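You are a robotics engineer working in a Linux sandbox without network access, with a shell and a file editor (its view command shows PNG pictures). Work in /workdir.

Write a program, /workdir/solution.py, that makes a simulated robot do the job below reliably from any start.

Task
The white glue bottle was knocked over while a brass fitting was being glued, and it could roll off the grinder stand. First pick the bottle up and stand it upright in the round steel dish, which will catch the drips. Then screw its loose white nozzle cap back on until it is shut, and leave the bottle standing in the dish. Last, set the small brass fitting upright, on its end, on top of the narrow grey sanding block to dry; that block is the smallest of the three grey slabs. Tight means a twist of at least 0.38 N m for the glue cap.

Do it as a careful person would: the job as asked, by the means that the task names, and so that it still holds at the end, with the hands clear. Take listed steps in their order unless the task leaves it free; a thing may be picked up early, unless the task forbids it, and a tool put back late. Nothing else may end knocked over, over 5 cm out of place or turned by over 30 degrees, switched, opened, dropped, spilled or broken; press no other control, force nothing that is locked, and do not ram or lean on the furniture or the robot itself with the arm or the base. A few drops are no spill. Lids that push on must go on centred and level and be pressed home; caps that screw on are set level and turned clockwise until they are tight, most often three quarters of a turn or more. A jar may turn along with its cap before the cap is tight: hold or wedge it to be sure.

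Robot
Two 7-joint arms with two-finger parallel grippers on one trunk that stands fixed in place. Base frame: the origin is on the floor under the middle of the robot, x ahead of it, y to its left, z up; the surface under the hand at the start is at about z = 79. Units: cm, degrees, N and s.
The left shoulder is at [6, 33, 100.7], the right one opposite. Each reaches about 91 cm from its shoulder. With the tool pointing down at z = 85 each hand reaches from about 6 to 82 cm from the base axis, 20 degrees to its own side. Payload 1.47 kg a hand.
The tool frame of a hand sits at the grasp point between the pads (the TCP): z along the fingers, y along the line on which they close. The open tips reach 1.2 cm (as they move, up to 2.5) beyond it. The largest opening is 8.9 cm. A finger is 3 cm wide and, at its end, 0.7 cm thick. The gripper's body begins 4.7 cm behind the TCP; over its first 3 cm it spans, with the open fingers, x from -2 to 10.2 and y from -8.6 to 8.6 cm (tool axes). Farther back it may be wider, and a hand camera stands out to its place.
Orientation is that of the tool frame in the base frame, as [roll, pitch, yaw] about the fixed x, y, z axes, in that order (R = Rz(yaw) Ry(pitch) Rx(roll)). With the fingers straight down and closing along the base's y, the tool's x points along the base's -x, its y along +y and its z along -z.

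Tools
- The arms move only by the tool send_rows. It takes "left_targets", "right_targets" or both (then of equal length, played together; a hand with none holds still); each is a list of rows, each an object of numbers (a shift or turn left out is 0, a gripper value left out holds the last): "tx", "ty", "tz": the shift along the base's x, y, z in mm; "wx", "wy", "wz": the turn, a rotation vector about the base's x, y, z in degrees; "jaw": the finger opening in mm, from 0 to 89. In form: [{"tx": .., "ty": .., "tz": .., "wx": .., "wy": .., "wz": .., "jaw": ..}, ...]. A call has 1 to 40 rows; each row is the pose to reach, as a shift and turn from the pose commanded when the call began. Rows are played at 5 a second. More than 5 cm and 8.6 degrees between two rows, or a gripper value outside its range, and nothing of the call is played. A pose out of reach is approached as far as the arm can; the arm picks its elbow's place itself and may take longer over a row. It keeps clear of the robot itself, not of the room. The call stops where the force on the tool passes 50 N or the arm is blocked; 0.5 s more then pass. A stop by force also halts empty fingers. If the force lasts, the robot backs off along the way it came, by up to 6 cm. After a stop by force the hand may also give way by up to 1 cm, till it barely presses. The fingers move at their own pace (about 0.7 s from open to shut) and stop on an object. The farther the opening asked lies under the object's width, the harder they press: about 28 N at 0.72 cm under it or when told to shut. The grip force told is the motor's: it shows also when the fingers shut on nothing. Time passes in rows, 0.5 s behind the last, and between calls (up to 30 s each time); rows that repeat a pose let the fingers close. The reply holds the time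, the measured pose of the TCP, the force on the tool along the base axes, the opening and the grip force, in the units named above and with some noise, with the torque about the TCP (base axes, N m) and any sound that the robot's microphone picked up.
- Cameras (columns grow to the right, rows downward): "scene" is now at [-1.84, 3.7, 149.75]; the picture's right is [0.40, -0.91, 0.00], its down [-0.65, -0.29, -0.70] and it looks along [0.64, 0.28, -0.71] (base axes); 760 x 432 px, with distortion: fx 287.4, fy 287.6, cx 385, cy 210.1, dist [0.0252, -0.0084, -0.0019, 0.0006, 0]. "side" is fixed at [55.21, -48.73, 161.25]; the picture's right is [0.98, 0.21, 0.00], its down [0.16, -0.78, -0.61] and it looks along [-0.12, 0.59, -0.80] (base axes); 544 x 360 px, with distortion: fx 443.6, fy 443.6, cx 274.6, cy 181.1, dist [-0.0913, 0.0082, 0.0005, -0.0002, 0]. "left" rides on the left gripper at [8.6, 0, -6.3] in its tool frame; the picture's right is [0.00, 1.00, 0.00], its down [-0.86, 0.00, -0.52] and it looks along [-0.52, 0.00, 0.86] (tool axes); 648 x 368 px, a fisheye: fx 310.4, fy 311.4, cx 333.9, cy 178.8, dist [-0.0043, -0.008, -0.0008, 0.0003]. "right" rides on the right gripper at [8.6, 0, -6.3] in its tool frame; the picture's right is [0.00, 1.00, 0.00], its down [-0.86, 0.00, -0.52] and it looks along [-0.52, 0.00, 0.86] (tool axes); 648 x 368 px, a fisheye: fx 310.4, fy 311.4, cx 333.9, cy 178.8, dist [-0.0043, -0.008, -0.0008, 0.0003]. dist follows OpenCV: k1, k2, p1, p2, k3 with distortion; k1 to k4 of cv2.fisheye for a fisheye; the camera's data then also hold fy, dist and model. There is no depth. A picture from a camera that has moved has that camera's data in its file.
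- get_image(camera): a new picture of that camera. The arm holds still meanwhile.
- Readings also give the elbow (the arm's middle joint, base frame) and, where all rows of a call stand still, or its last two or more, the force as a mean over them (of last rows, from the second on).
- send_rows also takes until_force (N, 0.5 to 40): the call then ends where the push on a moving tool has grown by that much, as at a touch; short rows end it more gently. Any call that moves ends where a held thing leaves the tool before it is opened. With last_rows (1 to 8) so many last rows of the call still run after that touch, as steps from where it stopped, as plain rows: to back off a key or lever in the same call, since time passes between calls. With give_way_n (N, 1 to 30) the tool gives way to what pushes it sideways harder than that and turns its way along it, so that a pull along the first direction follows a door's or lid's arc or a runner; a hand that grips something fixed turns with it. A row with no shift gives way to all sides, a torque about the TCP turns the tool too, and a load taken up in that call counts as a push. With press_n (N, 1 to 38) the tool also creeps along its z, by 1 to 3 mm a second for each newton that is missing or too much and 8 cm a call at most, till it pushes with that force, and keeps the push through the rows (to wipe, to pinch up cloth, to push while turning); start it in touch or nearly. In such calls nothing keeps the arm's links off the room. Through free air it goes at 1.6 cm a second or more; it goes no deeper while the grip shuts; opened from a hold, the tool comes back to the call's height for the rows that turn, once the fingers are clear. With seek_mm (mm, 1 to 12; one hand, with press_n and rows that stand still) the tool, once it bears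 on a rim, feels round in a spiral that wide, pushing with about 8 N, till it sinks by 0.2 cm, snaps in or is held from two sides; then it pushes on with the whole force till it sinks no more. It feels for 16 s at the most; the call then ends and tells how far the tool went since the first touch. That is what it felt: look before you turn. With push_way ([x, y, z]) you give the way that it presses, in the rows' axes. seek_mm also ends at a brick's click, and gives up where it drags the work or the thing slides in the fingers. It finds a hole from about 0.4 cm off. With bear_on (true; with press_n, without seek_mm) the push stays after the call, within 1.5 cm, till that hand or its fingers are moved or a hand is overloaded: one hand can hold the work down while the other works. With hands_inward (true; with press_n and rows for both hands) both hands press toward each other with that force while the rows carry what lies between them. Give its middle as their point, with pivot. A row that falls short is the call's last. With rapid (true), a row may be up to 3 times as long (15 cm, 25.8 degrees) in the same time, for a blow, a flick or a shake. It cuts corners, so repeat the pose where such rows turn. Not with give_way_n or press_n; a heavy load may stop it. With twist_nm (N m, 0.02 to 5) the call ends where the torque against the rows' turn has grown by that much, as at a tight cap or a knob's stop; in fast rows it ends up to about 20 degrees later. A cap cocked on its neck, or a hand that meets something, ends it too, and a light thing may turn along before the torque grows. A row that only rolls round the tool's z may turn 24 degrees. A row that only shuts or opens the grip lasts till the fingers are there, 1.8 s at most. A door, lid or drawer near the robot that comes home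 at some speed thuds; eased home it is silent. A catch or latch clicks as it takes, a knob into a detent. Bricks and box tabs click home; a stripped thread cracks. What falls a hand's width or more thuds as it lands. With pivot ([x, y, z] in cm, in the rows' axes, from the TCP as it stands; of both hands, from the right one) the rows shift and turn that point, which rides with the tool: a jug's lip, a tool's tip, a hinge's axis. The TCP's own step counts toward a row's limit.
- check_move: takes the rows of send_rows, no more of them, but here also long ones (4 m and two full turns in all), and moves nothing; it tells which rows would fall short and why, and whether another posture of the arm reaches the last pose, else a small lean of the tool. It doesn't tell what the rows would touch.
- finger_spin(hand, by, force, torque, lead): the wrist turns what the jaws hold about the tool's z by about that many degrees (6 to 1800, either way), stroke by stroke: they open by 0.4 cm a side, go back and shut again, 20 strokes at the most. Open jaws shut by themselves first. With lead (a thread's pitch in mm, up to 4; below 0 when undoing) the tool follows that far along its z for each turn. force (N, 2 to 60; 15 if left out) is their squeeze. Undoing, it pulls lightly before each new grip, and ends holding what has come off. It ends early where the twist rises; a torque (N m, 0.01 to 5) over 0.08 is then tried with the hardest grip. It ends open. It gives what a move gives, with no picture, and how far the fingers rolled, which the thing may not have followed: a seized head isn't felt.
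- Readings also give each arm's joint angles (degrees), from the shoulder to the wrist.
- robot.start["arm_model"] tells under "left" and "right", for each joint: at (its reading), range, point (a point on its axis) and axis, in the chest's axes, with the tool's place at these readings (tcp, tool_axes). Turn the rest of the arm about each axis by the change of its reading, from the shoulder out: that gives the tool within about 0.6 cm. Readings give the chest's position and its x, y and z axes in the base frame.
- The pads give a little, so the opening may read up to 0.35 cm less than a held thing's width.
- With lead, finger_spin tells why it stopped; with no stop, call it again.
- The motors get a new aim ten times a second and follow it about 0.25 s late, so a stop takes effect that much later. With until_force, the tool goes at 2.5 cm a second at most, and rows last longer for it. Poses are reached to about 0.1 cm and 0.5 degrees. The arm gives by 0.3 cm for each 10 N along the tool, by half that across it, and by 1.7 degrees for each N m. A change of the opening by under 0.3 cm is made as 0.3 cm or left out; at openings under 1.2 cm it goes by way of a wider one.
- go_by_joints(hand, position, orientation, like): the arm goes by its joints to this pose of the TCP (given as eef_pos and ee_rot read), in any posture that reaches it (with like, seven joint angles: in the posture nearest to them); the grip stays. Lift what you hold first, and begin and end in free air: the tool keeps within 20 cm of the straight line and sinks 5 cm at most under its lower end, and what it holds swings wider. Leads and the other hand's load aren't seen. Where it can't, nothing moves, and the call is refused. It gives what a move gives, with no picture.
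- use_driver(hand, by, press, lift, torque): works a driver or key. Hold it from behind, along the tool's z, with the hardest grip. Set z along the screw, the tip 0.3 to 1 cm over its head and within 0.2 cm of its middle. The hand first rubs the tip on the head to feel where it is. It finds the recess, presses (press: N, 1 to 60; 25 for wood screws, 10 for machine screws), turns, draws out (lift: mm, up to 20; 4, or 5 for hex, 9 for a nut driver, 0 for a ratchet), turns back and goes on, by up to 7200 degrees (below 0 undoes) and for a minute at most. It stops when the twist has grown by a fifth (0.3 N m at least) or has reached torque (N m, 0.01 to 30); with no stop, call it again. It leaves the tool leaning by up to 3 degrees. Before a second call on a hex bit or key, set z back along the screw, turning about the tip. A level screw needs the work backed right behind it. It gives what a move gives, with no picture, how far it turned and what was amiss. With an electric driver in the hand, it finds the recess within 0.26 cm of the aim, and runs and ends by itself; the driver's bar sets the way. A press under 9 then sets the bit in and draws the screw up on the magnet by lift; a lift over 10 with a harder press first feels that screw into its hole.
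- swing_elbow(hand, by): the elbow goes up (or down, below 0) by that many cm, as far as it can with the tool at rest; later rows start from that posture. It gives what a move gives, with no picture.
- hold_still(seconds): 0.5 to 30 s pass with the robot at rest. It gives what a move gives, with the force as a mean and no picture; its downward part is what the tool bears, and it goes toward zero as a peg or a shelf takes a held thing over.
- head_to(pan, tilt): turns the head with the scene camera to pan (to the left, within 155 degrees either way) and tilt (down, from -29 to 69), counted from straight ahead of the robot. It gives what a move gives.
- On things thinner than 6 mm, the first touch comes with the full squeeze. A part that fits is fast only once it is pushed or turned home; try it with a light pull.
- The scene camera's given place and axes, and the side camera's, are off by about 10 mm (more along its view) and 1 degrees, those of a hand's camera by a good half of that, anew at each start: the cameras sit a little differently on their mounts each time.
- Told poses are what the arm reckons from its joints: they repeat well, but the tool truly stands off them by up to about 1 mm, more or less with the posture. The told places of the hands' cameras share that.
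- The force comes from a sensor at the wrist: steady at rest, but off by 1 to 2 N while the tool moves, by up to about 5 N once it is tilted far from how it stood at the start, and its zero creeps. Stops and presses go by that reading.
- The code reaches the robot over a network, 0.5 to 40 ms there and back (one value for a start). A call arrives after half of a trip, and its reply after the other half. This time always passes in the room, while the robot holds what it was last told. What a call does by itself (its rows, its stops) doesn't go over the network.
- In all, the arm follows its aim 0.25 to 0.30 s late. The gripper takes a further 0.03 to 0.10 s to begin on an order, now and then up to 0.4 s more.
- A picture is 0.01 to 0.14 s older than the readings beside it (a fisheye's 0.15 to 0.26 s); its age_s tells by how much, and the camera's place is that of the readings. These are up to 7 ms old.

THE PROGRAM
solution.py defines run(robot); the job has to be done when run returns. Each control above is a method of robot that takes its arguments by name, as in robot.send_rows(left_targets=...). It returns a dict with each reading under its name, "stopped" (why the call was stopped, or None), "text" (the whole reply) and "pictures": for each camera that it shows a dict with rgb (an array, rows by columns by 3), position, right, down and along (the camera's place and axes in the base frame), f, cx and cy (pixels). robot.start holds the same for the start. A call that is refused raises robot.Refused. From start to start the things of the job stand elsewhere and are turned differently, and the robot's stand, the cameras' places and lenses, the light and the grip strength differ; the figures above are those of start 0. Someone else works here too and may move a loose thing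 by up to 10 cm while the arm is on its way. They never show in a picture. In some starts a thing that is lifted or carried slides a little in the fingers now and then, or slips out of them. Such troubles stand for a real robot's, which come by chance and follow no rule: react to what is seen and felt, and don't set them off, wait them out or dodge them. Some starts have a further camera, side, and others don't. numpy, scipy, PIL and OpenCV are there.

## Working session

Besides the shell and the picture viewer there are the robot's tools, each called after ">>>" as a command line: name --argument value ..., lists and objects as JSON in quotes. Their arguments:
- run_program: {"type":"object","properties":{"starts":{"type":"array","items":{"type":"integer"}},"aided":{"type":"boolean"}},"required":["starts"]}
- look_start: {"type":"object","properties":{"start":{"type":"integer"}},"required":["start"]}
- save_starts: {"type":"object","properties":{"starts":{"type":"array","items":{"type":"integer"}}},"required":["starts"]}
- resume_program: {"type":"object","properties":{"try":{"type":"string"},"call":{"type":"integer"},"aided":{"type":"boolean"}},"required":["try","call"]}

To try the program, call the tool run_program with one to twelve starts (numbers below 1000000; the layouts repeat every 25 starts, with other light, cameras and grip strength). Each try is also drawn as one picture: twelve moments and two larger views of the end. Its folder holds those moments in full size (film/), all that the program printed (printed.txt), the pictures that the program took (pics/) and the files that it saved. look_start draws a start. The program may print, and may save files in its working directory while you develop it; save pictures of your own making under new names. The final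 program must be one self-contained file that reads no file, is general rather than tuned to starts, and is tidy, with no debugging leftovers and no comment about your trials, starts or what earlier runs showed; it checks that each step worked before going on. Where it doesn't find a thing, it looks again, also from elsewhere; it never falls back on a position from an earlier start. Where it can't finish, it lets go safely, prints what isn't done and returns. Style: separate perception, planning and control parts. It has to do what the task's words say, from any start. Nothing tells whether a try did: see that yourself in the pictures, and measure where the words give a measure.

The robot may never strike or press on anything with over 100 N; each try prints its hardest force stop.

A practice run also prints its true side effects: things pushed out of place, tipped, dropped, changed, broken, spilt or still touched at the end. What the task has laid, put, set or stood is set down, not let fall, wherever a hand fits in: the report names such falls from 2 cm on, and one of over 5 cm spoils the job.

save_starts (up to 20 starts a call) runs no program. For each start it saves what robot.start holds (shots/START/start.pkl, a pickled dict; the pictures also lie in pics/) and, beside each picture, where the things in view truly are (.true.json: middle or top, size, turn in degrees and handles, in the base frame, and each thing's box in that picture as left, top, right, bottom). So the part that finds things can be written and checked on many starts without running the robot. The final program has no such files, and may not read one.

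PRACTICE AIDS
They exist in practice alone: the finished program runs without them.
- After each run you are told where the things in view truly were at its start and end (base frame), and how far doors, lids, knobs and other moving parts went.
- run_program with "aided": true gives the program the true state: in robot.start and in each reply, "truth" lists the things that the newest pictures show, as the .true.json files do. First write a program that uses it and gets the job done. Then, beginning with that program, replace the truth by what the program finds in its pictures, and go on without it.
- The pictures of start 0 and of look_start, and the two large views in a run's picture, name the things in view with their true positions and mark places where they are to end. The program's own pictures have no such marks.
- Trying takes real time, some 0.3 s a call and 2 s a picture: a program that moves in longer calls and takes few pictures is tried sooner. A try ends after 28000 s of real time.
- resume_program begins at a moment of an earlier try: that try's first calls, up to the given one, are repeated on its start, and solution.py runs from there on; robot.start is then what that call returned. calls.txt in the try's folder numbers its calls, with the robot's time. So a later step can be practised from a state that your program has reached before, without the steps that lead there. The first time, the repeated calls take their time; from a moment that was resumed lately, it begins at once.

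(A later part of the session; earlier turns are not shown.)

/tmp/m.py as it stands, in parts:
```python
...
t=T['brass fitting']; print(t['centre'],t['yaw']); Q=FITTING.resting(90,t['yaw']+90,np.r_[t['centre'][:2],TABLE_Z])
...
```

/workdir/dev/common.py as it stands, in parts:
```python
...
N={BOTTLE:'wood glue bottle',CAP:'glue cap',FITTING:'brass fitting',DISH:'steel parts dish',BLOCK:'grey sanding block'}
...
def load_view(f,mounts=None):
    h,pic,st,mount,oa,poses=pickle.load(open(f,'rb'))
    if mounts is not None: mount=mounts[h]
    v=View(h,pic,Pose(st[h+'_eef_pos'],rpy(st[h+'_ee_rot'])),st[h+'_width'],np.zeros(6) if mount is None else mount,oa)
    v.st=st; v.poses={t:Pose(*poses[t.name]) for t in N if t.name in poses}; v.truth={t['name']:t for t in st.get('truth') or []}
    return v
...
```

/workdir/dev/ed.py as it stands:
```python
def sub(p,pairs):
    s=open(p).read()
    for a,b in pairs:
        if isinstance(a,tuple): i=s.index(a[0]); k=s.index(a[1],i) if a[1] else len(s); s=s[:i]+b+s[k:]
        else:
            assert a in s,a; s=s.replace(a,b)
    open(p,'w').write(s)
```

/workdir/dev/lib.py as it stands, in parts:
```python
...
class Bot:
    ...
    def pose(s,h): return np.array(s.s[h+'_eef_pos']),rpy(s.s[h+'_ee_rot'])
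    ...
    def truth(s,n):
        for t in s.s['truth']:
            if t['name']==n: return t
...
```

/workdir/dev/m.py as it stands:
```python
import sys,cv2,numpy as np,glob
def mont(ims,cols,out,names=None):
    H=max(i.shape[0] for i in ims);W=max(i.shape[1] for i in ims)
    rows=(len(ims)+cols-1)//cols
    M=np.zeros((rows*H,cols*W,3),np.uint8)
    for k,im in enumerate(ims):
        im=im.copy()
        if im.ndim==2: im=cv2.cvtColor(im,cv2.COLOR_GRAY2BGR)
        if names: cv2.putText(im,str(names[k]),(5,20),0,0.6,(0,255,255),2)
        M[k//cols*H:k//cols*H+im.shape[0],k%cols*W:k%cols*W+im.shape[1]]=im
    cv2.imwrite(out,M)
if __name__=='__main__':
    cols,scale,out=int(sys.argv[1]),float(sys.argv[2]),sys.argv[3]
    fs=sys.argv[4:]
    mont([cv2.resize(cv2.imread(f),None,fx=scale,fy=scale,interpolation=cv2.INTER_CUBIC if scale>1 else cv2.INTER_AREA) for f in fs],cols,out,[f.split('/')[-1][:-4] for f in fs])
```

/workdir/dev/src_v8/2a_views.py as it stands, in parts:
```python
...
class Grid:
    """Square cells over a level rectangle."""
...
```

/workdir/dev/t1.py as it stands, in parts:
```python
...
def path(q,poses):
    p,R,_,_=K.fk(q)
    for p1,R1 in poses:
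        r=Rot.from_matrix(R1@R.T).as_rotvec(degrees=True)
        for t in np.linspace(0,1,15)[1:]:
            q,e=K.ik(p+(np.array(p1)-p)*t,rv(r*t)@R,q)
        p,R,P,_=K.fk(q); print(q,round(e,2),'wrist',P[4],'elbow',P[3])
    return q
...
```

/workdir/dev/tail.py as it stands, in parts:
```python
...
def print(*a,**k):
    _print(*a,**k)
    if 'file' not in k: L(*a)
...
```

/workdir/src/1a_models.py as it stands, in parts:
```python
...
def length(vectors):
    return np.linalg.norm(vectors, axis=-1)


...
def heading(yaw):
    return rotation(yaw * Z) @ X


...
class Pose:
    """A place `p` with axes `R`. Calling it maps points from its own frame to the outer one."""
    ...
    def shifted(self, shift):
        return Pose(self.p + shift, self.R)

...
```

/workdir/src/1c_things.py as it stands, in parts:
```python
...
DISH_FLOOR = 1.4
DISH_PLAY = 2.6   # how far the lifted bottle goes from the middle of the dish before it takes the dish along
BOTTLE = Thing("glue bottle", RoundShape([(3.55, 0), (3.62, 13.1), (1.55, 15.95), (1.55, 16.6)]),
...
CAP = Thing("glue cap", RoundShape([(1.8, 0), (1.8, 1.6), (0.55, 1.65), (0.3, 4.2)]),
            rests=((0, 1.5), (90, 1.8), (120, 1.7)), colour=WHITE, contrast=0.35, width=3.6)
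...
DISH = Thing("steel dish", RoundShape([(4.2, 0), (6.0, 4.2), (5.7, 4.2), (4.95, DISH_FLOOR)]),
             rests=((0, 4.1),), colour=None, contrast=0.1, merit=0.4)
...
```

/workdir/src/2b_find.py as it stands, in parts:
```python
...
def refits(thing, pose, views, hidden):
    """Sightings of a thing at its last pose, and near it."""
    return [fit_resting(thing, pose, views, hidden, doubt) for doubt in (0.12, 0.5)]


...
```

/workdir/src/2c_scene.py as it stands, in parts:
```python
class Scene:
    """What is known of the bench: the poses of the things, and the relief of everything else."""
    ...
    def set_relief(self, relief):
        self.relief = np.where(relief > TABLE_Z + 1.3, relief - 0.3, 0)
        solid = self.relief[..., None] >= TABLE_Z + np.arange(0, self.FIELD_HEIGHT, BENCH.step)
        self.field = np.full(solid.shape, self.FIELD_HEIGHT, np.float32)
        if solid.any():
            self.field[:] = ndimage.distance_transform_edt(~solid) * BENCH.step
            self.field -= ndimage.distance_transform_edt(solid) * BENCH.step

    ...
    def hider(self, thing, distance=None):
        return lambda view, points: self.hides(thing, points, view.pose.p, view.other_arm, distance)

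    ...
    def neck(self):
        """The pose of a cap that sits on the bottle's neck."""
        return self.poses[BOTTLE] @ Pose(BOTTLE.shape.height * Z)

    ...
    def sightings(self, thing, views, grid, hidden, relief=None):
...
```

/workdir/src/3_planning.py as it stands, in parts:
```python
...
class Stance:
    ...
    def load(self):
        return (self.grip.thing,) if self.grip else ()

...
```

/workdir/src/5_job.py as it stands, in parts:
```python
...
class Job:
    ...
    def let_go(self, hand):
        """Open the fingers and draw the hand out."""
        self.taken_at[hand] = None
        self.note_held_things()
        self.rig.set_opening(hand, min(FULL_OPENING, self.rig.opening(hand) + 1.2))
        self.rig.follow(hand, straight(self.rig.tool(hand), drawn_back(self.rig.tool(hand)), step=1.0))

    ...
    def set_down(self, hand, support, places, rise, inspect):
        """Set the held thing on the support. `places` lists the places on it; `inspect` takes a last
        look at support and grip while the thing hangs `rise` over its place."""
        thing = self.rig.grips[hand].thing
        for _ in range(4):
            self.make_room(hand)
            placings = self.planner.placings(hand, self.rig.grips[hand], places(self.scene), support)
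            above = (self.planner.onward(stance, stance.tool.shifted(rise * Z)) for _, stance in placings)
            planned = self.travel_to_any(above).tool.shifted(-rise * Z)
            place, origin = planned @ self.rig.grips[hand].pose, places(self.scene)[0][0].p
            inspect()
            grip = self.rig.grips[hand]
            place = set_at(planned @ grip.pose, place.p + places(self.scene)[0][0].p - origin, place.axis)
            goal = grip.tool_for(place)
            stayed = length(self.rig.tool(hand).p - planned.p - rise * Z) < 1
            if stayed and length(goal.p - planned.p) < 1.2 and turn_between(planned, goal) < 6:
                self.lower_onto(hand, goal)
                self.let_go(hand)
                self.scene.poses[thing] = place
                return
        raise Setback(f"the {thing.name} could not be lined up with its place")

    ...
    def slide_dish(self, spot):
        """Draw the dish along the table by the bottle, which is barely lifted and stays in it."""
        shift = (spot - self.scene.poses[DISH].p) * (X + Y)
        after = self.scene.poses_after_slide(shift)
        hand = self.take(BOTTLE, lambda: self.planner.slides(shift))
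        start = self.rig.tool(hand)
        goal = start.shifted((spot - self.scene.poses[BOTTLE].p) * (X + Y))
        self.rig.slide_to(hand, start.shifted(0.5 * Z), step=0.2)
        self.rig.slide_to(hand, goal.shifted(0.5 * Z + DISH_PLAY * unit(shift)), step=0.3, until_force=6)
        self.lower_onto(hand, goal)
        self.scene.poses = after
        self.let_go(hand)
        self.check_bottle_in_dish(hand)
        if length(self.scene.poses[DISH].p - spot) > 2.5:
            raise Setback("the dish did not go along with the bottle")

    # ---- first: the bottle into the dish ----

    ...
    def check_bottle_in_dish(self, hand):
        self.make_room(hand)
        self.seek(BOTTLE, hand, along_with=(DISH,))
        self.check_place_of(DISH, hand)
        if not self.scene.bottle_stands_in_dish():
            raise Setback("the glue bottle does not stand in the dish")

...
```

```bash
cd /workdir && cat > /tmp/e.py <<'E'
exec(open('dev/ed.py').read())
sub('src/5_job.py',[('''        self.scene.poses = after
        self.let_go(hand)
''','''        self.let_go(hand)
        self.scene.poses = after
''')])
E
python3 /tmp/e.py; python3 - <<'E'
exec(open('/workdir/dev/common.py').read())
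v=load_view('runs/046_start617342/v248.pkl'); print({t.name:(p.p,round(p.tilt,1)) for t,p in v.poses.items()})
st=pickle.load(open('runs/045_start617342/state206.pkl','rb')); print({k:p[0] for k,p in st['poses'].items()},st['tight'])
E
./build.sh dev 3 045_start617342 206
```

```text
{'glue bottle': (array([43.41, -2.13, 80.81]), np.float64(0.5)), 'glue cap': (array([42.27, -1.19, 96.99]), np.float64(0.0)), 'brass fitting': (array([58.7,  3. , 79. ]), np.float64(0.0)), 'steel dish': (array([43.24, -2.25, 78.99]), np.float64(0.0)), 'sanding block': (array([72.78,  1.61, 81.66]), np.float64(0.0))}
{'glue bottle': array([50.07, -5.69, 80.39]), 'glue cap': array([50.07, -5.69, 96.99]), 'brass fitting': array([58.7,  3. , 79. ]), 'steel dish': array([50.07, -5.69, 78.99]), 'sanding block': array([72.78,  1.61, 81.66])} True
```

```bash
cd /workdir && cat > /tmp/e.py <<'E'
exec(open('dev/ed.py').read())
sub('src/5_job.py',[('''        self.check_bottle_in_dish(hand)
        if length(self.scene.poses[DISH].p - spot) > 2.5:
''','''        self.check_bottle_in_dish(hand)
        if self.cap_is_tight:
            self.scene.poses[CAP] = self.scene.neck()
        if length(self.scene.poses[DISH].p - spot) > 2.5:
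''')])
E
python3 /tmp/e.py; ./build.sh dev 3 045_start617342 206
```

```text
(no output)
```

>>> resume_program --try "045_start617342" --call 206 --aided true

```text
start 617342: the program ran to its end; ended at 705 s after 208 calls; force stops 0; side effects: none; picture: runs/047_start617342/film.png
truly, at the start (base frame, cm): wood glue bottle middle [39.3, 10.1, 82.6], turned -90.0 degrees; steel parts dish middle [50.0, -5.7, 81.1], turned -11.0 degrees; brass fitting middle [50.0, 6.0, 80.6], turned -90.0 degrees; grey sanding block middle [73.2, 1.6, 84.0], turned -145.0 degrees; eye shield middle [62.0, -18.4, 106.1], turned to 0.0 degrees (shut 100.0, open 0.0); tool rest middle [53.6, -18.5, 88.0], slid to 0.0 (shut 0.0, open 2.2); tool rest clamp knob middle [52.7, -22.1, 87.1], turned to 180.0 degrees (shut 0.0, open 180.0); grinding wheel middle [64.2, -18.7, 89.7], turned to 0.0 degrees (shut 0.0, open 360.0); glue cap middle [40.0, -10.0, 81.1], turned -90.0 degrees; belt roller middle [37.9, -40.3, 87.9], turned to 0.0 degrees (shut 0.0, open 360.0); grinder switch middle [55.7, -29.5, 82.1], turned to -14.0 degrees (shut -14.0, open 14.0); fittings box middle [60.2, 16.6, 89.0], turned -57.0 degrees; concrete paver middle [57.4, 33.7, 81.5], turned -57.0 degrees; clear fittings pack middle [66.1, 16.1, 86.8], turned -57.0 degrees; grey lapping stone middle [63.5, 37.7, 85.5], turned -31.0 degrees; orange rag middle [77.4, -10.2, 83.1], its own corners [[68.6, -5.3, 79.5], [67.3, -14.6, 79.2], [88.5, -18.3, 80.3], [87.2, 2.5, 81.0]], 49% lying open
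truly, at the end (base frame, cm): wood glue bottle middle [49.8, -5.6, 88.7], turned 143.0 degrees; steel parts dish middle [50.9, -6.3, 81.1], turned -15.0 degrees; brass fitting middle [73.1, 1.5, 87.6], turned -150.0 degrees; grey sanding block middle [73.2, 1.6, 84.0], turned -145.0 degrees; belt roller middle [37.9, -40.3, 87.9], turned to 0.0 degrees (shut 0.0, open 360.0); tool rest clamp knob middle [52.7, -22.1, 87.1], turned to 180.0 degrees (shut 0.0, open 180.0); quench pot middle [42.0, -60.0, 83.5], turned -90.0 degrees; tool rest middle [53.6, -18.5, 88.0], slid to 0.0 (shut 0.0, open 2.2); glue cap middle [49.8, -5.6, 99.2], turned 12.0 degrees; eye shield middle [62.0, -18.4, 106.1], turned to 0.0 degrees (shut 100.0, open 0.0); rusty steel wedge middle [51.5, 64.0, 90.7], turned -12.0 degrees
truly, parts that move: eye shield turns from 100 (shut) to 0 (open) degrees: 0 at the start, 0 to 0 on the way, 0 at the end; tool rest slides from 0 (shut) to 22 (open) mm: 0 at the start, 0 to 0 on the way, 0 at the end; tool rest clamp knob turns from 0 (shut) to 180 (open) degrees: 180 at the start, 180 to 180 on the way, 180 at the end; grinding wheel turns from 0 (shut) to 360 (open) degrees: 0 at the start, 0 to 0 on the way, 0 at the end; belt roller turns from 0 (shut) to 360 (open) degrees: 0 at the start, 0 to 0 on the way, 0 at the end; grinder switch turns from -14 (shut) to 14 (open) degrees: -14 at the start, -14 to -14 on the way, -14 at the end
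setback: the dish was in the way of the brass fitting, and has been slid aside
done: stand the brass fitting on the block
done: slide the dish back
```

```bash
cd /workdir; cut -c1-200 runs/047_start617342/log.txt
```

```text
336s c206 STEP stand_fitting
336s c206 carries 0s brass fitting  0.0 0 []
336s c206 carries 0s brass fitting grasp_choices 0.0 0 []
336s c206 carries 2s brass fitting rough_grasp_choices 0.0 0 []
336s c206 dish_shift 15s [-7.79  4.5   0.  ]
336s c206 slide to [42.27 -1.19 78.99]
374s c213 travel right [44.4 -0.1 95.5] yaw-45 lean55 11s True [ 39  20  27 106 -58  89 -49] off 0
375s c215 find glue bottle right True [0.74, 0.66] err [-0.12  0.08  0.08] tilt 0.0/0 true [49.9, -5.7, 88.7]
382s c219 still glue bottle True [0.83, 0.83] err [-0.12  0.08  0.08] tilt 0.0/0 true [49.9, -5.7, 88.7]
400s c226 stop stopped in ro the force on the tool change [('right', [41.87, -0.71, 90.56], [0.2, 0.8, -4.8])]
407s c230 travel right [32.7  4.3 95. ] yaw-30 lean20 6s True [ 33   0  30 122 -23  62 -76] off 0
408s c232 find glue bottle right True [0.67, 0.61] err [ 0.36 -0.21  0.03] tilt 0.0/0 true [43.0, -1.9, 88.7]
409s c234 find steel dish right False [0.44, 0.44] err [ 0.37  0.11 -0.01] tilt 0.0/0 true [41.9, -1.3, 81.1]
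412s c235 travel right [32.5  4.5 99.8] yaw-30 lean-0 4s True [ 30  -4  25 115   1  68 -96] off 5
414s c237 find steel dish right True [0.57, 0.53] err [ 0.26 -0.19 -0.01] tilt 0.0/0 true [41.9, -1.3, 81.1]
414s c237 slid err [ 0.26 -0.19 -0.01] tilt 0.0/0 true [41.9, -1.3, 81.1] err [ 0.36 -0.21  0.03] tilt 0.0/0 true [43.0, -1.9, 88.7]
414s c237 setback: the dish was in the way of the brass fitting, and has been slid aside
432s c255 travel left [ 42.5  -4.  115. ] yaw0 lean28 4s True [  36   -6   17  101  -22   69 -121] off 6
482s c309 survey 61s lock [72.8  1.6 83.6] 0 ttle [42.9 -1.8 88.7] 0 dish [41.8 -1.3 81.1] 0  cap [43.  -1.8 99.1] 0 ting [58.7  3.1 80.6] 0
482s c309 STEP stand_fitting
482s c309 carries 0s brass fitting  0.0 0 []
482s c309 carries 0s brass fitting grasp_choices 0.0 0 []
482s c309 carries 1s brass fitting rough_grasp_choices 0.0 0 []
482s c309 carries 2s brass fitting rough_grasp_choices 0.7 5 [58.4  2.7 83.2] yaw50 lean24
527s c317 travel left [58.4  2.7 92.2] yaw50 lean24 14s True [ 32  28   8  89 -31  66 -77] off 1
528s c319 find brass fitting left True [0.74, 0.74] err [-0.02  0.21 -0.  ] tilt 0.0/0 true [58.7, 3.0, 80.6]
534s c323 still brass fitting True [0.59, 0.57] err [-0.02  0.21 -0.  ] tilt 0.0/0 true [58.7, 3.0, 80.6]
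548s c330 travel left [38.8 14.5 87.2] yaw-70 lean24 24s True [ 37 -18 -13 158  31  26 108] off 0
549s c332 grip brass fitting [0.78, 0.77, 0.77] [1.3  0.04 3.96] [-0.42  0.02 -0.91] 2.52 27.5 err [ 0.05 -0.05 -0.02] tilt 1.0/1 true [39.0, 14.1, 84.7]
560s c335 stop stopped in ro the force on the tool change [('left', [38.79, 14.34, 83.16], [0.5, 0.4, -1.0])]
567s c339 travel left [ 36.9  17.7 102.1] yaw-60 lean-20 7s True [ 24 -11   8 118  -8  90 153] off 1
568s c341 find brass fitting left True [0.66, 0.65] err [-0.02  0.14 -0.  ] tilt 0.0/0 true [39.0, 14.0, 80.6]
568s c341 AFTER move_on_table brass fitting err [-0.02  0.14 -0.  ] tilt 0.0/0 true [39.0, 14.0, 80.6]
568s c341 carries 13s brass fitting  0.0 187 [39.  14.3 81.9] yaw75 lean-15
590s c345 travel left [39.  14.3 90.9] yaw75 lean-15 15s True [ 28 -14  -6 143  18  51 -94] off 1
591s c347 find brass fitting left True [0.76, 0.76] err [-0.09  0.13 -0.  ] tilt 0.0/0 true [39.0, 14.0, 80.6]
597s c351 still brass fitting True [0.71, 0.71] err [-0.09  0.13 -0.  ] tilt 0.0/0 true [39.0, 14.0, 80.6]
610s c359 travel left [72.7  1.7 92.6] yaw135 lean-15 24s True [ 22  48   2  58   4  61 -23] off 1
611s c361 grip brass fitting [0.86, 0.86, 0.85] [-0.61  0.06  2.84] [ 0.27  0.   -0.96] 2.64 28.1 err [-0.16  0.07  0.11] tilt 0.5/0 true [72.9, 1.5, 91.2]
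611s c361 find sanding block left True [0.71, 0.68] err [-0.23 -0.01 -0.41] tilt 0.0/0 true [73.2, 1.6, 84.0]
622s c364 stop stopped in ro the force on the tool change [('left', [72.91, 1.68, 88.99], [0.3, 0.4, -0.7])]
626s c368 find brass fitting left True [0.76, 0.75] err [-0.26  0.15 -0.41] tilt 0.0/0 true [73.1, 1.5, 87.6]
626s c368 done: stand the brass fitting on the block
626s c368 slide to [50.07 -5.69 78.99]
650s c378 travel right [39.   5.1 95.5] yaw-60 lean55 10s True [ 50  35  26  84 -51 108 -39] off 1
651s c380 find glue bottle right True [0.86, 0.85] err [-0.06  0.27  0.05] tilt 0.0/0 true [43.0, -1.9, 88.7]
658s c384 still glue bottle True [0.73, 0.72] err [-0.06  0.27  0.05] tilt 0.0/0 true [43.0, -1.9, 88.7]
675s c391 stop stopped in ro the force on the tool change [('right', [49.72, -5.21, 90.45], [0.3, 0.8, -4.1])]
682s c395 travel right [41.  -0.4 95. ] yaw-30 lean20 6s True [ 27   0  24 122 -24  57 -86] off 2
683s c397 find glue bottle right True [0.56, 0.53] err [ 1.33 -1.08  0.03] tilt 0.0/0 true [49.8, -5.6, 88.7]
685s c399 find steel dish right False [0.44, 0.43, 0.13] err [-0.83  0.61 -0.01] tilt 0.0/0 true [50.9, -6.3, 81.1]
688s c400 travel right [40.3 -0.  99.8] yaw-30 lean-0 3s True [  24    0   20  112    0   68 -106] off 7
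689s c402 find steel dish right False [0.48, 0.42] err [-0.83  0.61 -0.01] tilt 0.0/0 true [50.9, -6.3, 81.1]
692s c404 travel right [27.1 -5.7 98.5] yaw0 lean20 5s True [  33  -38   25  149   -2   54 -124] off 0
694s c406 find steel dish right False [0.37, 0.35] err [-0.83  0.61 -0.01] tilt 0.0/0 true [50.9, -6.3, 81.1]
698s c409 travel right [ 50.1   0.7 109.2] yaw-90 lean-20 6s True [ 24   6   7  93  17  71 -63] off 4
699s c411 find steel dish right True [0.53, 0.53, 0.23] err [ 0.1  -0.04 -0.  ] tilt 0.0/0 true [50.9, -6.3, 81.1]
699s c411 slid err [ 0.1  -0.04 -0.  ] tilt 0.0/0 true [50.9, -6.3, 81.1] err [ 1.33 -1.08  0.03] tilt 0.0/0 true [49.8, -5.6, 88.7]
699s c411 done: slide the dish back
705s c414 end, real 835
```

View /workdir/runs/047_start617342/film.png

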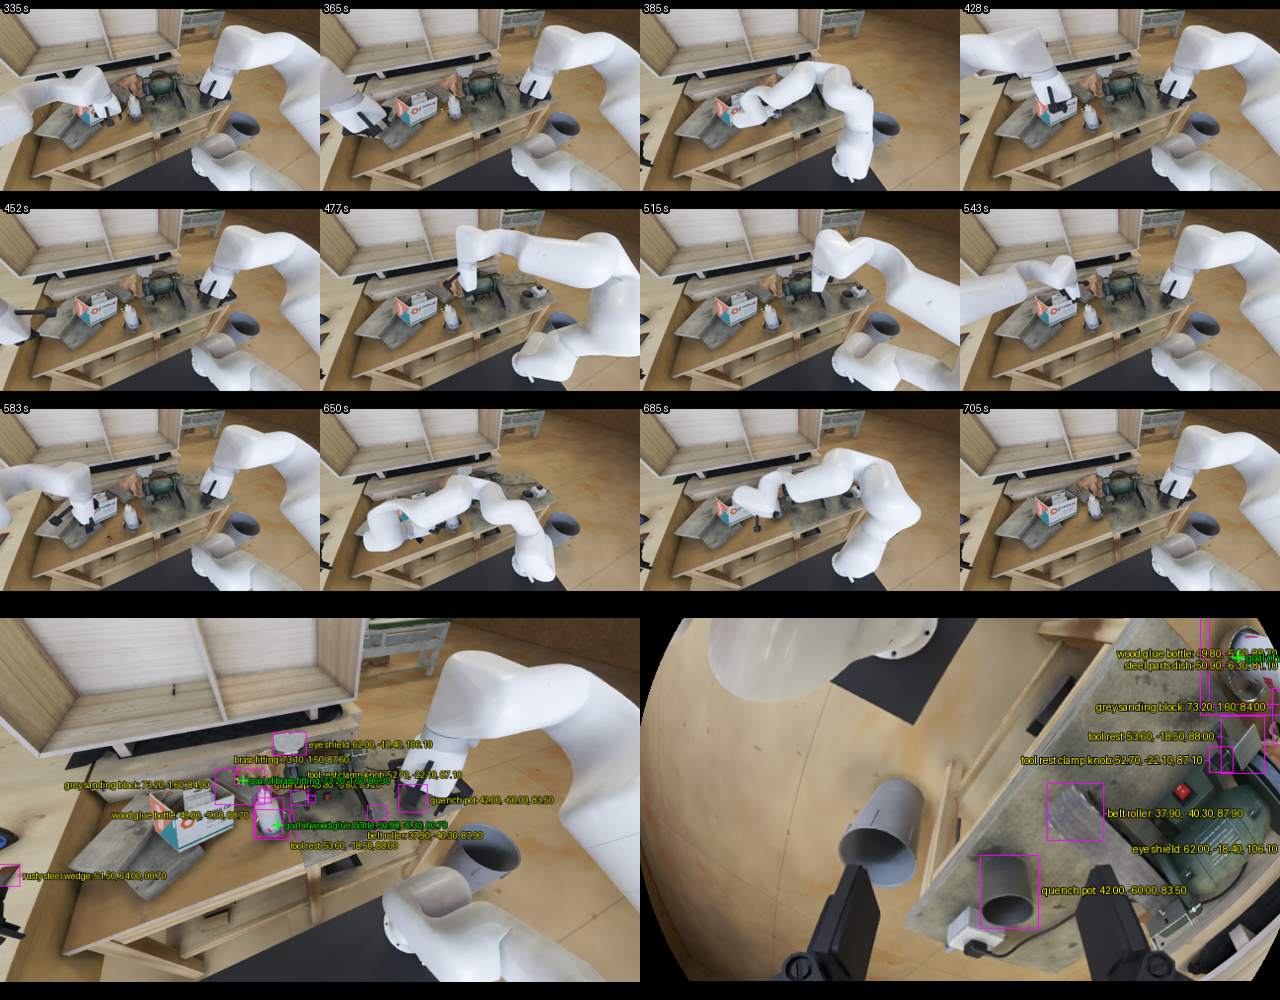

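```bash
cd /workdir && cat > /tmp/e.py <<'E'
exec(open('dev/ed.py').read())
sub('src/1c_things.py',[('DISH_PLAY = 2.6   # how far the lifted bottle goes from the middle of the dish before it takes the dish along','DISH_PLAY = 1.2   # how far the bottle can stand from the middle of the dish')])
sub('src/5_job.py',[('if length(self.scene.poses[DISH].p - spot) > 2.5:','if length(self.scene.poses[DISH].p - spot) > 3.0:')])
E
python3 /tmp/e.py; ./build.sh; rm -rf dev/src_v9; cp -r src dev/src_v9; md5sum solution.py; awk 'length>120' solution.py | wc -l; python3 -m pyflakes solution.py 2>/dev/null
```

```text
6809fa1af0d559a8fcdb409ec922772f  solution.py
0
```

>>> run_program --starts '[141592,265358,358979,462643]'

```text
start 141592: the program ran to its end; ended at 563 s after 366 calls; force stops 0; side effects: none; picture: runs/048_start141592/film.png
truly, at the start (base frame, cm): wood glue bottle middle [39.3, 10.1, 82.6], turned -90.0 degrees; steel parts dish middle [50.0, -5.7, 81.1], turned -11.0 degrees; brass fitting middle [50.0, 6.0, 80.6], turned -90.0 degrees; grey sanding block middle [73.1, 1.7, 84.0], turned -145.0 degrees; tool rest middle [53.6, -18.5, 88.0], slid to 0.0 (shut 0.0, open 2.2); eye shield middle [62.0, -18.4, 106.1], turned to 0.0 degrees (shut 100.0, open 0.0); tool rest clamp knob middle [52.7, -22.1, 87.1], turned to 180.0 degrees (shut 0.0, open 180.0); fittings box middle [60.2, 16.6, 89.0], turned -57.0 degrees; glue cap middle [40.0, -10.0, 81.1], turned -90.0 degrees; grinding wheel middle [64.2, -18.7, 89.7], turned to 0.0 degrees (shut 0.0, open 360.0); grinder switch middle [55.7, -29.5, 82.1], turned to -14.0 degrees (shut -14.0, open 14.0); clear fittings pack middle [66.1, 16.1, 86.8], turned -57.0 degrees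; belt roller middle [37.9, -40.3, 87.9], turned to 0.0 degrees (shut 0.0, open 360.0); concrete paver middle [57.4, 33.7, 81.5], turned -57.0 degrees; grey lapping stone middle [63.5, 37.7, 85.5], turned -31.0 degrees; orange rag middle [77.4, -10.2, 83.1], its own corners [[68.6, -5.3, 79.5], [67.3, -14.6, 79.2], [88.5, -18.3, 80.3], [87.2, 2.6, 81.0]], 49% lying open
truly, at the end (base frame, cm): wood glue bottle middle [50.1, -6.1, 88.7], turned 129.0 degrees; steel parts dish middle [50.0, -5.7, 81.1], turned -11.0 degrees; brass fitting middle [72.6, 1.3, 87.6], turned -119.0 degrees; grey sanding block middle [73.2, 1.6, 84.0], turned -145.0 degrees; belt roller middle [37.9, -40.3, 87.9], turned to 0.0 degrees (shut 0.0, open 360.0); tool rest clamp knob middle [52.7, -22.1, 87.1], turned to 180.0 degrees (shut 0.0, open 180.0); quench pot middle [42.0, -60.0, 83.5], turned -90.0 degrees; tool rest middle [53.6, -18.5, 88.0], slid to 0.0 (shut 0.0, open 2.2); glue cap middle [50.1, -6.1, 99.2], turned 51.0 degrees; eye shield middle [62.0, -18.4, 106.1], turned to 0.0 degrees (shut 100.0, open 0.0); rusty steel wedge middle [51.5, 64.0, 90.7], turned -12.0 degrees
truly, parts that move: tool rest slides from 0 (shut) to 22 (open) mm: 0 at the start, 0 to 0 on the way, 0 at the end; eye shield turns from 100 (shut) to 0 (open) degrees: 0 at the start, 0 to 0 on the way, 0 at the end; tool rest clamp knob turns from 0 (shut) to 180 (open) degrees: 180 at the start, 180 to 180 on the way, 180 at the end; grinding wheel turns from 0 (shut) to 360 (open) degrees: 0 at the start, 0 to 0 on the way, 0 at the end; grinder switch turns from -14 (shut) to 14 (open) degrees: -14 at the start, -14 to -14 on the way, -14 at the end; belt roller turns from 0 (shut) to 360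 (open) degrees: 0 at the start, 0 to 0 on the way, 0 at the end
setback: the steel dish is not seen near its last place
done: stand the glue bottle in the dish
cap tightened to 0.58 N m
done: screw the cap on
done: stand the brass fitting on the block

start 265358: the program ran to its end; ended at 338 s after 224 calls; force stops 0; side effects: none; picture: runs/048_start265358/film.png
truly, at the start (base frame, cm): wood glue bottle middle [34.3, 5.1, 82.6], turned -90.0 degrees; steel parts dish middle [44.8, -15.5, 81.1], turned -7.0 degrees; brass fitting middle [45.0, 1.0, 80.6], turned -90.0 degrees; grey sanding block middle [68.1, -3.4, 84.0], turned -145.0 degrees; eye shield middle [57.0, -23.4, 106.1], turned to 0.0 degrees (shut 100.0, open 0.0); fittings box middle [55.2, 11.6, 89.0], turned -57.0 degrees; tool rest middle [48.6, -23.5, 88.0], slid to 0.0 (shut 0.0, open 2.2); clear fittings pack middle [61.1, 11.1, 86.8], turned -57.0 degrees; tool rest clamp knob middle [47.7, -27.1, 87.1], turned to 180.0 degrees (shut 0.0, open 180.0); concrete paver middle [52.4, 28.7, 81.5], turned -57.0 degrees; grinding wheel middle [59.2, -23.7, 89.7], turned to 0.0 degrees (shut 0.0, open 360.0); grey lapping stone middle [58.5, 32.7, 85.5], turned -31.0 degrees; grinder switch middle [50.7, -34.5, 82.1], turned to -14.0 degrees (shut -14.0, open 14.0); belt roller middle [32.9, -45.3, 87.9], turned to 0.0 degrees (shut 0.0, open 360.0); glue cap middle [35.0, -15.0, 81.1], turned -90.0 degrees; wide pine packer middle [68.2, -3.2, 80.5], turned -145.0 degrees
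truly, at the end (base frame, cm): wood glue bottle middle [44.2, -15.5, 88.7], turned 129.0 degrees; steel parts dish middle [44.8, -15.5, 81.1], turned -7.0 degrees; brass fitting middle [68.0, -3.6, 87.6], turned -87.0 degrees; grey sanding block middle [68.2, -3.4, 84.0], turned -145.0 degrees; belt roller middle [32.9, -45.3, 87.9], turned to 0.0 degrees (shut 0.0, open 360.0); glue cap middle [44.2, -15.4, 99.2], turned 85.0 degrees; tool rest clamp knob middle [47.7, -27.1, 87.1], turned to 180.0 degrees (shut 0.0, open 180.0); eye shield middle [57.0, -23.4, 106.1], turned to 0.0 degrees (shut 100.0, open 0.0); tool rest middle [48.6, -23.5, 88.0], slid to 0.0 (shut 0.0, open 2.2); rusty steel wedge middle [46.5, 59.0, 90.7], turned -12.0 degrees; grinder switch middle [50.7, -34.5, 82.1], turned to -14.0 degrees (shut -14.0, open 14.0); quench pot middle [37.0, -65.0, 83.5], turned -90.0 degrees; concrete paver middle [52.4, 28.7, 81.5], turned -57.0 degrees; grey lapping stone middle [58.5, 32.7, 85.5], turned -31.0 degrees; grinding wheel middle [59.2, -23.7, 89.7], turned to 0.0 degrees (shut 0.0, open 360.0)
truly, parts that move: eye shield turns from 100 (shut) to 0 (open) degrees: 0 at the start, 0 to 0 on the way, 0 at the end; tool rest slides from 0 (shut) to 22 (open) mm: 0 at the start, 0 to 0 on the way, 0 at the end; tool rest clamp knob turns from 0 (shut) to 180 (open) degrees: 180 at the start, 180 to 180 on the way, 180 at the end; grinding wheel turns from 0 (shut) to 360 (open) degrees: 0 at the start, 0 to 0 on the way, 0 at the end; grinder switch turns from -14 (shut) to 14 (open) degrees: -14 at the start, -14 to -14 on the way, -14 at the end; belt roller turns from 0 (shut) to 360 (open) degrees: 0 at the start, 0 to 0 on the way, 0 at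 the end
done: stand the glue bottle in the dish
cap tightened to 0.54 N m
done: screw the cap on
done: stand the brass fitting on the block

start 358979: the program ran to its end; ended at 343 s after 223 calls; force stops 0; side effects: none; picture: runs/048_start358979/film.png
truly, at the start (base frame, cm): wood glue bottle middle [44.3, 15.1, 82.6], turned -90.0 degrees; steel parts dish middle [55.4, -4.6, 81.1], turned -76.0 degrees; brass fitting middle [55.0, 11.0, 80.6], turned -90.0 degrees; grey sanding block middle [78.2, 6.6, 84.0], turned -145.0 degrees; eye shield middle [67.0, -13.4, 106.1], turned to 0.0 degrees (shut 100.0, open 0.0); tool rest middle [58.6, -13.5, 88.0], slid to 0.0 (shut 0.0, open 2.2); tool rest clamp knob middle [57.7, -17.1, 87.1], turned to 180.0 degrees (shut 0.0, open 180.0); belt roller middle [42.9, -35.3, 87.9], turned to 0.0 degrees (shut 0.0, open 360.0); glue cap middle [45.0, -5.0, 81.1], turned -90.0 degrees; grinding wheel middle [69.2, -13.7, 89.7], turned to 0.0 degrees (shut 0.0, open 360.0); grinder switch middle [60.7, -24.5, 82.1], turned to -14.0 degrees (shut -14.0, open 14.0); fittings box middle [65.2, 21.6, 89.0], turned -57.0 degrees; concrete paver middle [62.4, 38.7, 81.5], turned -57.0 degrees; clear fittings pack middle [71.1, 21.1, 86.8], turned -57.0 degrees; grey lapping stone middle [68.5, 42.7, 85.5], turned -31.0 degrees
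truly, at the end (base frame, cm): wood glue bottle middle [55.4, -4.5, 88.7], turned 141.0 degrees; steel parts dish middle [55.4, -4.6, 81.1], turned -76.0 degrees; brass fitting middle [75.5, 4.9, 87.6], turned -102.0 degrees; grey sanding block middle [78.2, 6.6, 84.0], turned -145.0 degrees; belt roller middle [42.9, -35.3, 87.9], turned to 0.0 degrees (shut 0.0, open 360.0); quench pot middle [47.0, -55.0, 83.5], turned -90.0 degrees
truly, parts that move: eye shield turns from 100 (shut) to 0 (open) degrees: 0 at the start, 0 to 0 on the way, 0 at the end; tool rest slides from 0 (shut) to 22 (open) mm: 0 at the start, 0 to 0 on the way, 0 at the end; tool rest clamp knob turns from 0 (shut) to 180 (open) degrees: 180 at the start, 180 to 180 on the way, 180 at the end; belt roller turns from 0 (shut) to 360 (open) degrees: 0 at the start, 0 to 0 on the way, 0 at the end; grinding wheel turns from 0 (shut) to 360 (open) degrees: 0 at the start, 0 to 0 on the way, 0 at the end; grinder switch turns from -14 (shut) to 14 (open) degrees: -14 at the start, -14 to -14 on the way, -14 at the end
done: stand the glue bottle in the dish
cap tightened to 0.52 N m
done: screw the cap on
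done: stand the brass fitting on the block

start 462643: the program ran to its end; ended at 335 s after 222 calls; force stops 0; side effects: none; picture: runs/048_start462643/film.png
truly, at the start (base frame, cm): wood glue bottle middle [44.3, 5.1, 82.6], turned -90.0 degrees; steel parts dish middle [57.0, -14.1, 81.1], turned 0.0 degrees; brass fitting middle [55.0, 1.0, 80.6], turned -90.0 degrees; grey sanding block middle [78.1, -3.4, 84.0], turned -145.0 degrees; eye shield middle [67.0, -23.4, 106.1], turned to 0.0 degrees (shut 100.0, open 0.0); tool rest middle [58.6, -23.5, 88.0], slid to 0.0 (shut 0.0, open 2.2); tool rest clamp knob middle [57.7, -27.1, 87.1], turned to 180.0 degrees (shut 0.0, open 180.0); glue cap middle [45.0, -15.0, 81.1], turned -90.0 degrees; fittings box middle [65.2, 11.6, 89.0], turned -57.0 degrees; grinding wheel middle [69.2, -23.7, 89.7], turned to 0.0 degrees (shut 0.0, open 360.0); belt roller middle [42.9, -45.3, 87.9], turned to 0.0 degrees (shut 0.0, open 360.0); concrete paver middle [62.4, 28.7, 81.5], turned -57.0 degrees; grinder switch middle [60.7, -34.5, 82.1], turned to -14.0 degrees (shut -14.0, open 14.0); clear fittings pack middle [71.1, 11.1, 86.8], turned -57.0 degrees; grey lapping stone middle [68.5, 32.7, 85.5], turned -31.0 degrees
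truly, at the end (base frame, cm): wood glue bottle middle [56.2, -14.0, 88.7], turned 128.0 degrees; steel parts dish middle [57.0, -14.1, 81.1], turned 0.0 degrees; brass fitting middle [75.5, -5.2, 87.6], turned -54.0 degrees; grey sanding block middle [78.2, -3.4, 84.0], turned -145.0 degrees; belt roller middle [42.9, -45.3, 87.9], turned to 0.0 degrees (shut 0.0, open 360.0); glue cap middle [56.2, -14.0, 99.2], turned 42.0 degrees; tool rest clamp knob middle [57.7, -27.1, 87.1], turned to 180.0 degrees (shut 0.0, open 180.0)
truly, parts that move: eye shield turns from 100 (shut) to 0 (open) degrees: 0 at the start, 0 to 0 on the way, 0 at the end; tool rest slides from 0 (shut) to 22 (open) mm: 0 at the start, 0 to 0 on the way, 0 at the end; tool rest clamp knob turns from 0 (shut) to 180 (open) degrees: 180 at the start, 180 to 180 on the way, 180 at the end; grinding wheel turns from 0 (shut) to 360 (open) degrees: 0 at the start, 0 to 0 on the way, 0 at the end; belt roller turns from 0 (shut) to 360 (open) degrees: 0 at the start, 0 to 0 on the way, 0 at the end; grinder switch turns from -14 (shut) to 14 (open) degrees: -14 at the start, -14 to -14 on the way, -14 at the end
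done: stand the glue bottle in the dish
cap tightened to 0.51 N m
done: screw the cap on
done: stand the brass fitting on the block
```

```bash
cd /workdir && ls runs/048_start141592/pics/*.png | xargs -n1 basename | tr '\n' ' '; echo; ls runs/048_start358979/pics/*.png | xargs -n1 basename | tail -12 | tr '\n' ' '; sed -n '70,112p' runs/048_start141592/calls.txt | cut -c1-100
```

```text
000_left.png 000_right.png 000_scene.png 000_side.png 011_left.png 014_left.png 018_left.png 021_left.png 025_left.png 028_left.png 031_left.png 035_left.png 039_left.png 043_left.png 053_right.png 056_right.png 060_right.png 063_right.png 067_right.png 070_right.png 073_right.png 077_right.png 081_right.png 085_right.png 093_right.png 098_right.png 113_left.png 117_left.png 121_left.png 146_left.png 149_left.png 152_left.png 155_left.png 159_left.png 162_left.png 165_left.png 168_left.png 171_left.png 176_left.png 185_right.png 188_right.png 191_right.png 194_right.png 197_right.png 201_right.png 204_right.png 207_right.png 210_right.png 215_right.png 222_right.png 226_right.png 241_left.png 244_left.png 246_right.png 261_left.png 263_right.png 277_right.png 279_right.png 286_right.png 290_right.png 304_left.png 308_left.png 312_right.png 350_right.png 352_right.png 363_left.png 368_left.png 371_left.png 375_left.png 379_left.png 384_left.png 394_left.png 402_left.png 
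138_right.png 149_left.png 154_left.png 168_right.png 173_right.png 177_left.png 216_left.png 218_left.png 231_left.png 236_left.png 243_left.png 251_left.png 70 72.3 s go_by_joints
71 74.1 s go_by_joints
72 75.1 s hold_still
73 75.2 s get_image
74 106.5 s send_rows
75 108.5 s go_by_joints
76 110.3 s go_by_joints
77 112.2 s go_by_joints
78 113.2 s hold_still
79 113.2 s get_image
80 114.2 s send_rows
81 118.6 s send_rows
82 119.6 s hold_still
83 119.6 s get_image
84 121.1 s send_rows
85 123.5 s send_rows
86 125.4 s go_by_joints
87 126.9 s go_by_joints
88 128.1 s go_by_joints
89 129.3 s send_rows
90 130.6 s send_rows
91 133.0 s go_by_joints
92 134.3 s go_by_joints
93 136.3 s go_by_joints
94 137.7 s go_by_joints
95 138.7 s hold_still
96 138.7 s get_image
97 143.5 s go_by_joints
98 144.5 s hold_still
99 144.6 s get_image
100 147.3 s go_by_joints
101 148.7 s go_by_joints
102 149.8 s hold_still
103 149.8 s get_image
104 152.5 s go_by_joints
105 154.7 s go_by_joints
106 156.9 s go_by_joints
107 158.2 s send_rows
108 159.8 s go_by_joints
109 161.4 s go_by_joints
110 162.8 s go_by_joints
111 163.6 s send_rows
112 165.2 s send_rows
```

```bash
cd /workdir && python3 dev/m.py 3 0.62 dev/o.png runs/048_start141592/pics/{093_right,113_left,117_left,121_left,241_left,244_left}.png runs/048_start358979/pics/{218_left,251_left}.png runs/048_start141592/pics/402_left.png
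```

```text
(no output)
```

View /workdir/dev/o.png

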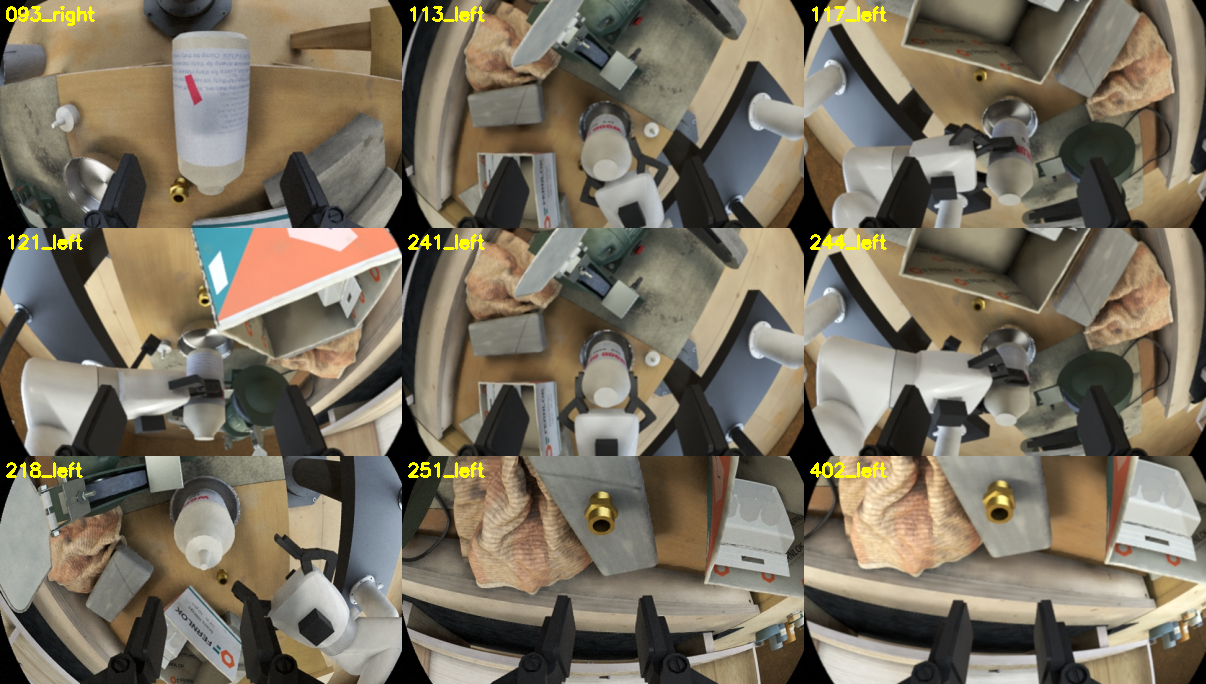

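```bash
cd /workdir && cat > /tmp/s5.py <<'E'
exec(open('/workdir/dev/common.py').read())
part=int(sys.argv[1]); out=[]; rng=np.random.default_rng(part)
for d in sorted(glob.glob('runs/0[2-4]*/'))[part::2]:
    if not os.path.exists(d+'log.txt'): continue
    calls=[int(l.split()[1][1:]) for l in open(d+'log.txt') if ' find steel dish' in l]
    for c in calls[:6]:
        f=d+f'v{c:03d}.pkl'
        if not os.path.exists(f): continue
        v=load_view(f)
        if N[DISH] not in v.truth or DISH not in v.poses: continue
        T=np.array(v.truth[N[DISH]]['centre']); true=Pose([*T[:2],79.0])
        sf=[g for g in sorted(glob.glob(d+'scene???.pkl')) if int(g[-7:-4])<c]
        if not sf: continue
        S=Scene({}); S.set_relief(pickle.load(open(sf[-1],'rb'))[2]+0.3); S.poses=dict(v.poses); hid=S.hider(DISH)
        for off in (0.15,0.15,1,2,3,5,8):
            g=true.shifted(off*heading(rng.uniform(0,360)))
            s=max(refits(DISH,g,[v],hid),key=lambda s:s.merit); out.append(('refit',off,s.merit,length(s.pose.p[:2]-T[:2]),f))
        around=Grid(T[:2]-20,T[:2]+20,0.25)
        for s in S.sightings(DISH,[v],around,hid): out.append(('search',0,s.merit,length(s.pose.p[:2]-T[:2]),f))
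pickle.dump(out,open(f'/tmp/s5_{part}.pkl','wb'))
E
(timeout 560 python3 /tmp/s5.py 0 & timeout 560 python3 /tmp/s5.py 1; wait); python3 - <<'E'
import pickle,numpy as np
np.set_printoptions(precision=2,suppress=True,linewidth=200)
o=sum((pickle.load(open(f'/tmp/s5_{k}.pkl','rb')) for k in (0,1)),[])
a=np.array([x[2:4] for x in o if x[0]=='refit' and x[1]<0.2]); print('near',len(a),np.percentile(a[:,0],[0,2,5,10,25,50]),np.percentile(a[:,1],[50,90,100]))
for kind in ('refit','search'):
    a=np.array([x[2:4] for x in o if x[0]==kind])
    for lo,hi in ((0,.4),(.4,.8),(.8,1.5),(1.5,99)):
        m=a[(a[:,1]>=lo)&(a[:,1]<hi),0]; print(kind,lo,hi,len(m),'top',np.sort(m)[::-1][:12],'low',np.sort(m)[:5])
E
```

```text
near 134 [0.33 0.43 0.47 0.52 0.56 0.58] [0.2  0.37 0.72]
refit 0 0.4 227 top [0.73 0.73 0.72 0.72 0.72 0.72 0.72 0.71 0.71 0.7  0.7  0.7 ] low [0.43 0.43 0.43 0.43 0.44]
refit 0.4 0.8 23 top [0.64 0.62 0.61 0.6  0.59 0.59 0.58 0.58 0.58 0.56 0.55 0.49] low [0.33 0.34 0.36 0.36 0.38]
refit 0.8 1.5 14 top [0.51 0.49 0.47 0.47 0.44 0.42 0.42 0.41 0.39 0.37 0.36 0.36] low [0.28 0.29 0.36 0.36 0.37]
refit 1.5 99 205 top [0.53 0.51 0.5  0.49 0.49 0.47 0.47 0.46 0.46 0.46 0.45 0.45] low [0.   0.   0.11 0.13 0.13]
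search 0 0.4 116 top [0.73 0.72 0.71 0.71 0.69 0.69 0.68 0.67 0.67 0.66 0.66 0.65] low [0.4  0.43 0.44 0.47 0.48]
search 0.4 0.8 10 top [0.61 0.6  0.59 0.59 0.56 0.54 0.51 0.51 0.44 0.35] low [0.35 0.44 0.51 0.51 0.54]
search 0.8 1.5 1 top [0.48] low [0.48]
search 1.5 99 164 top [0.49 0.45 0.44 0.43 0.43 0.4  0.39 0.39 0.39 0.39 0.38 0.38] low [0. 0. 0. 0. 0.]
```

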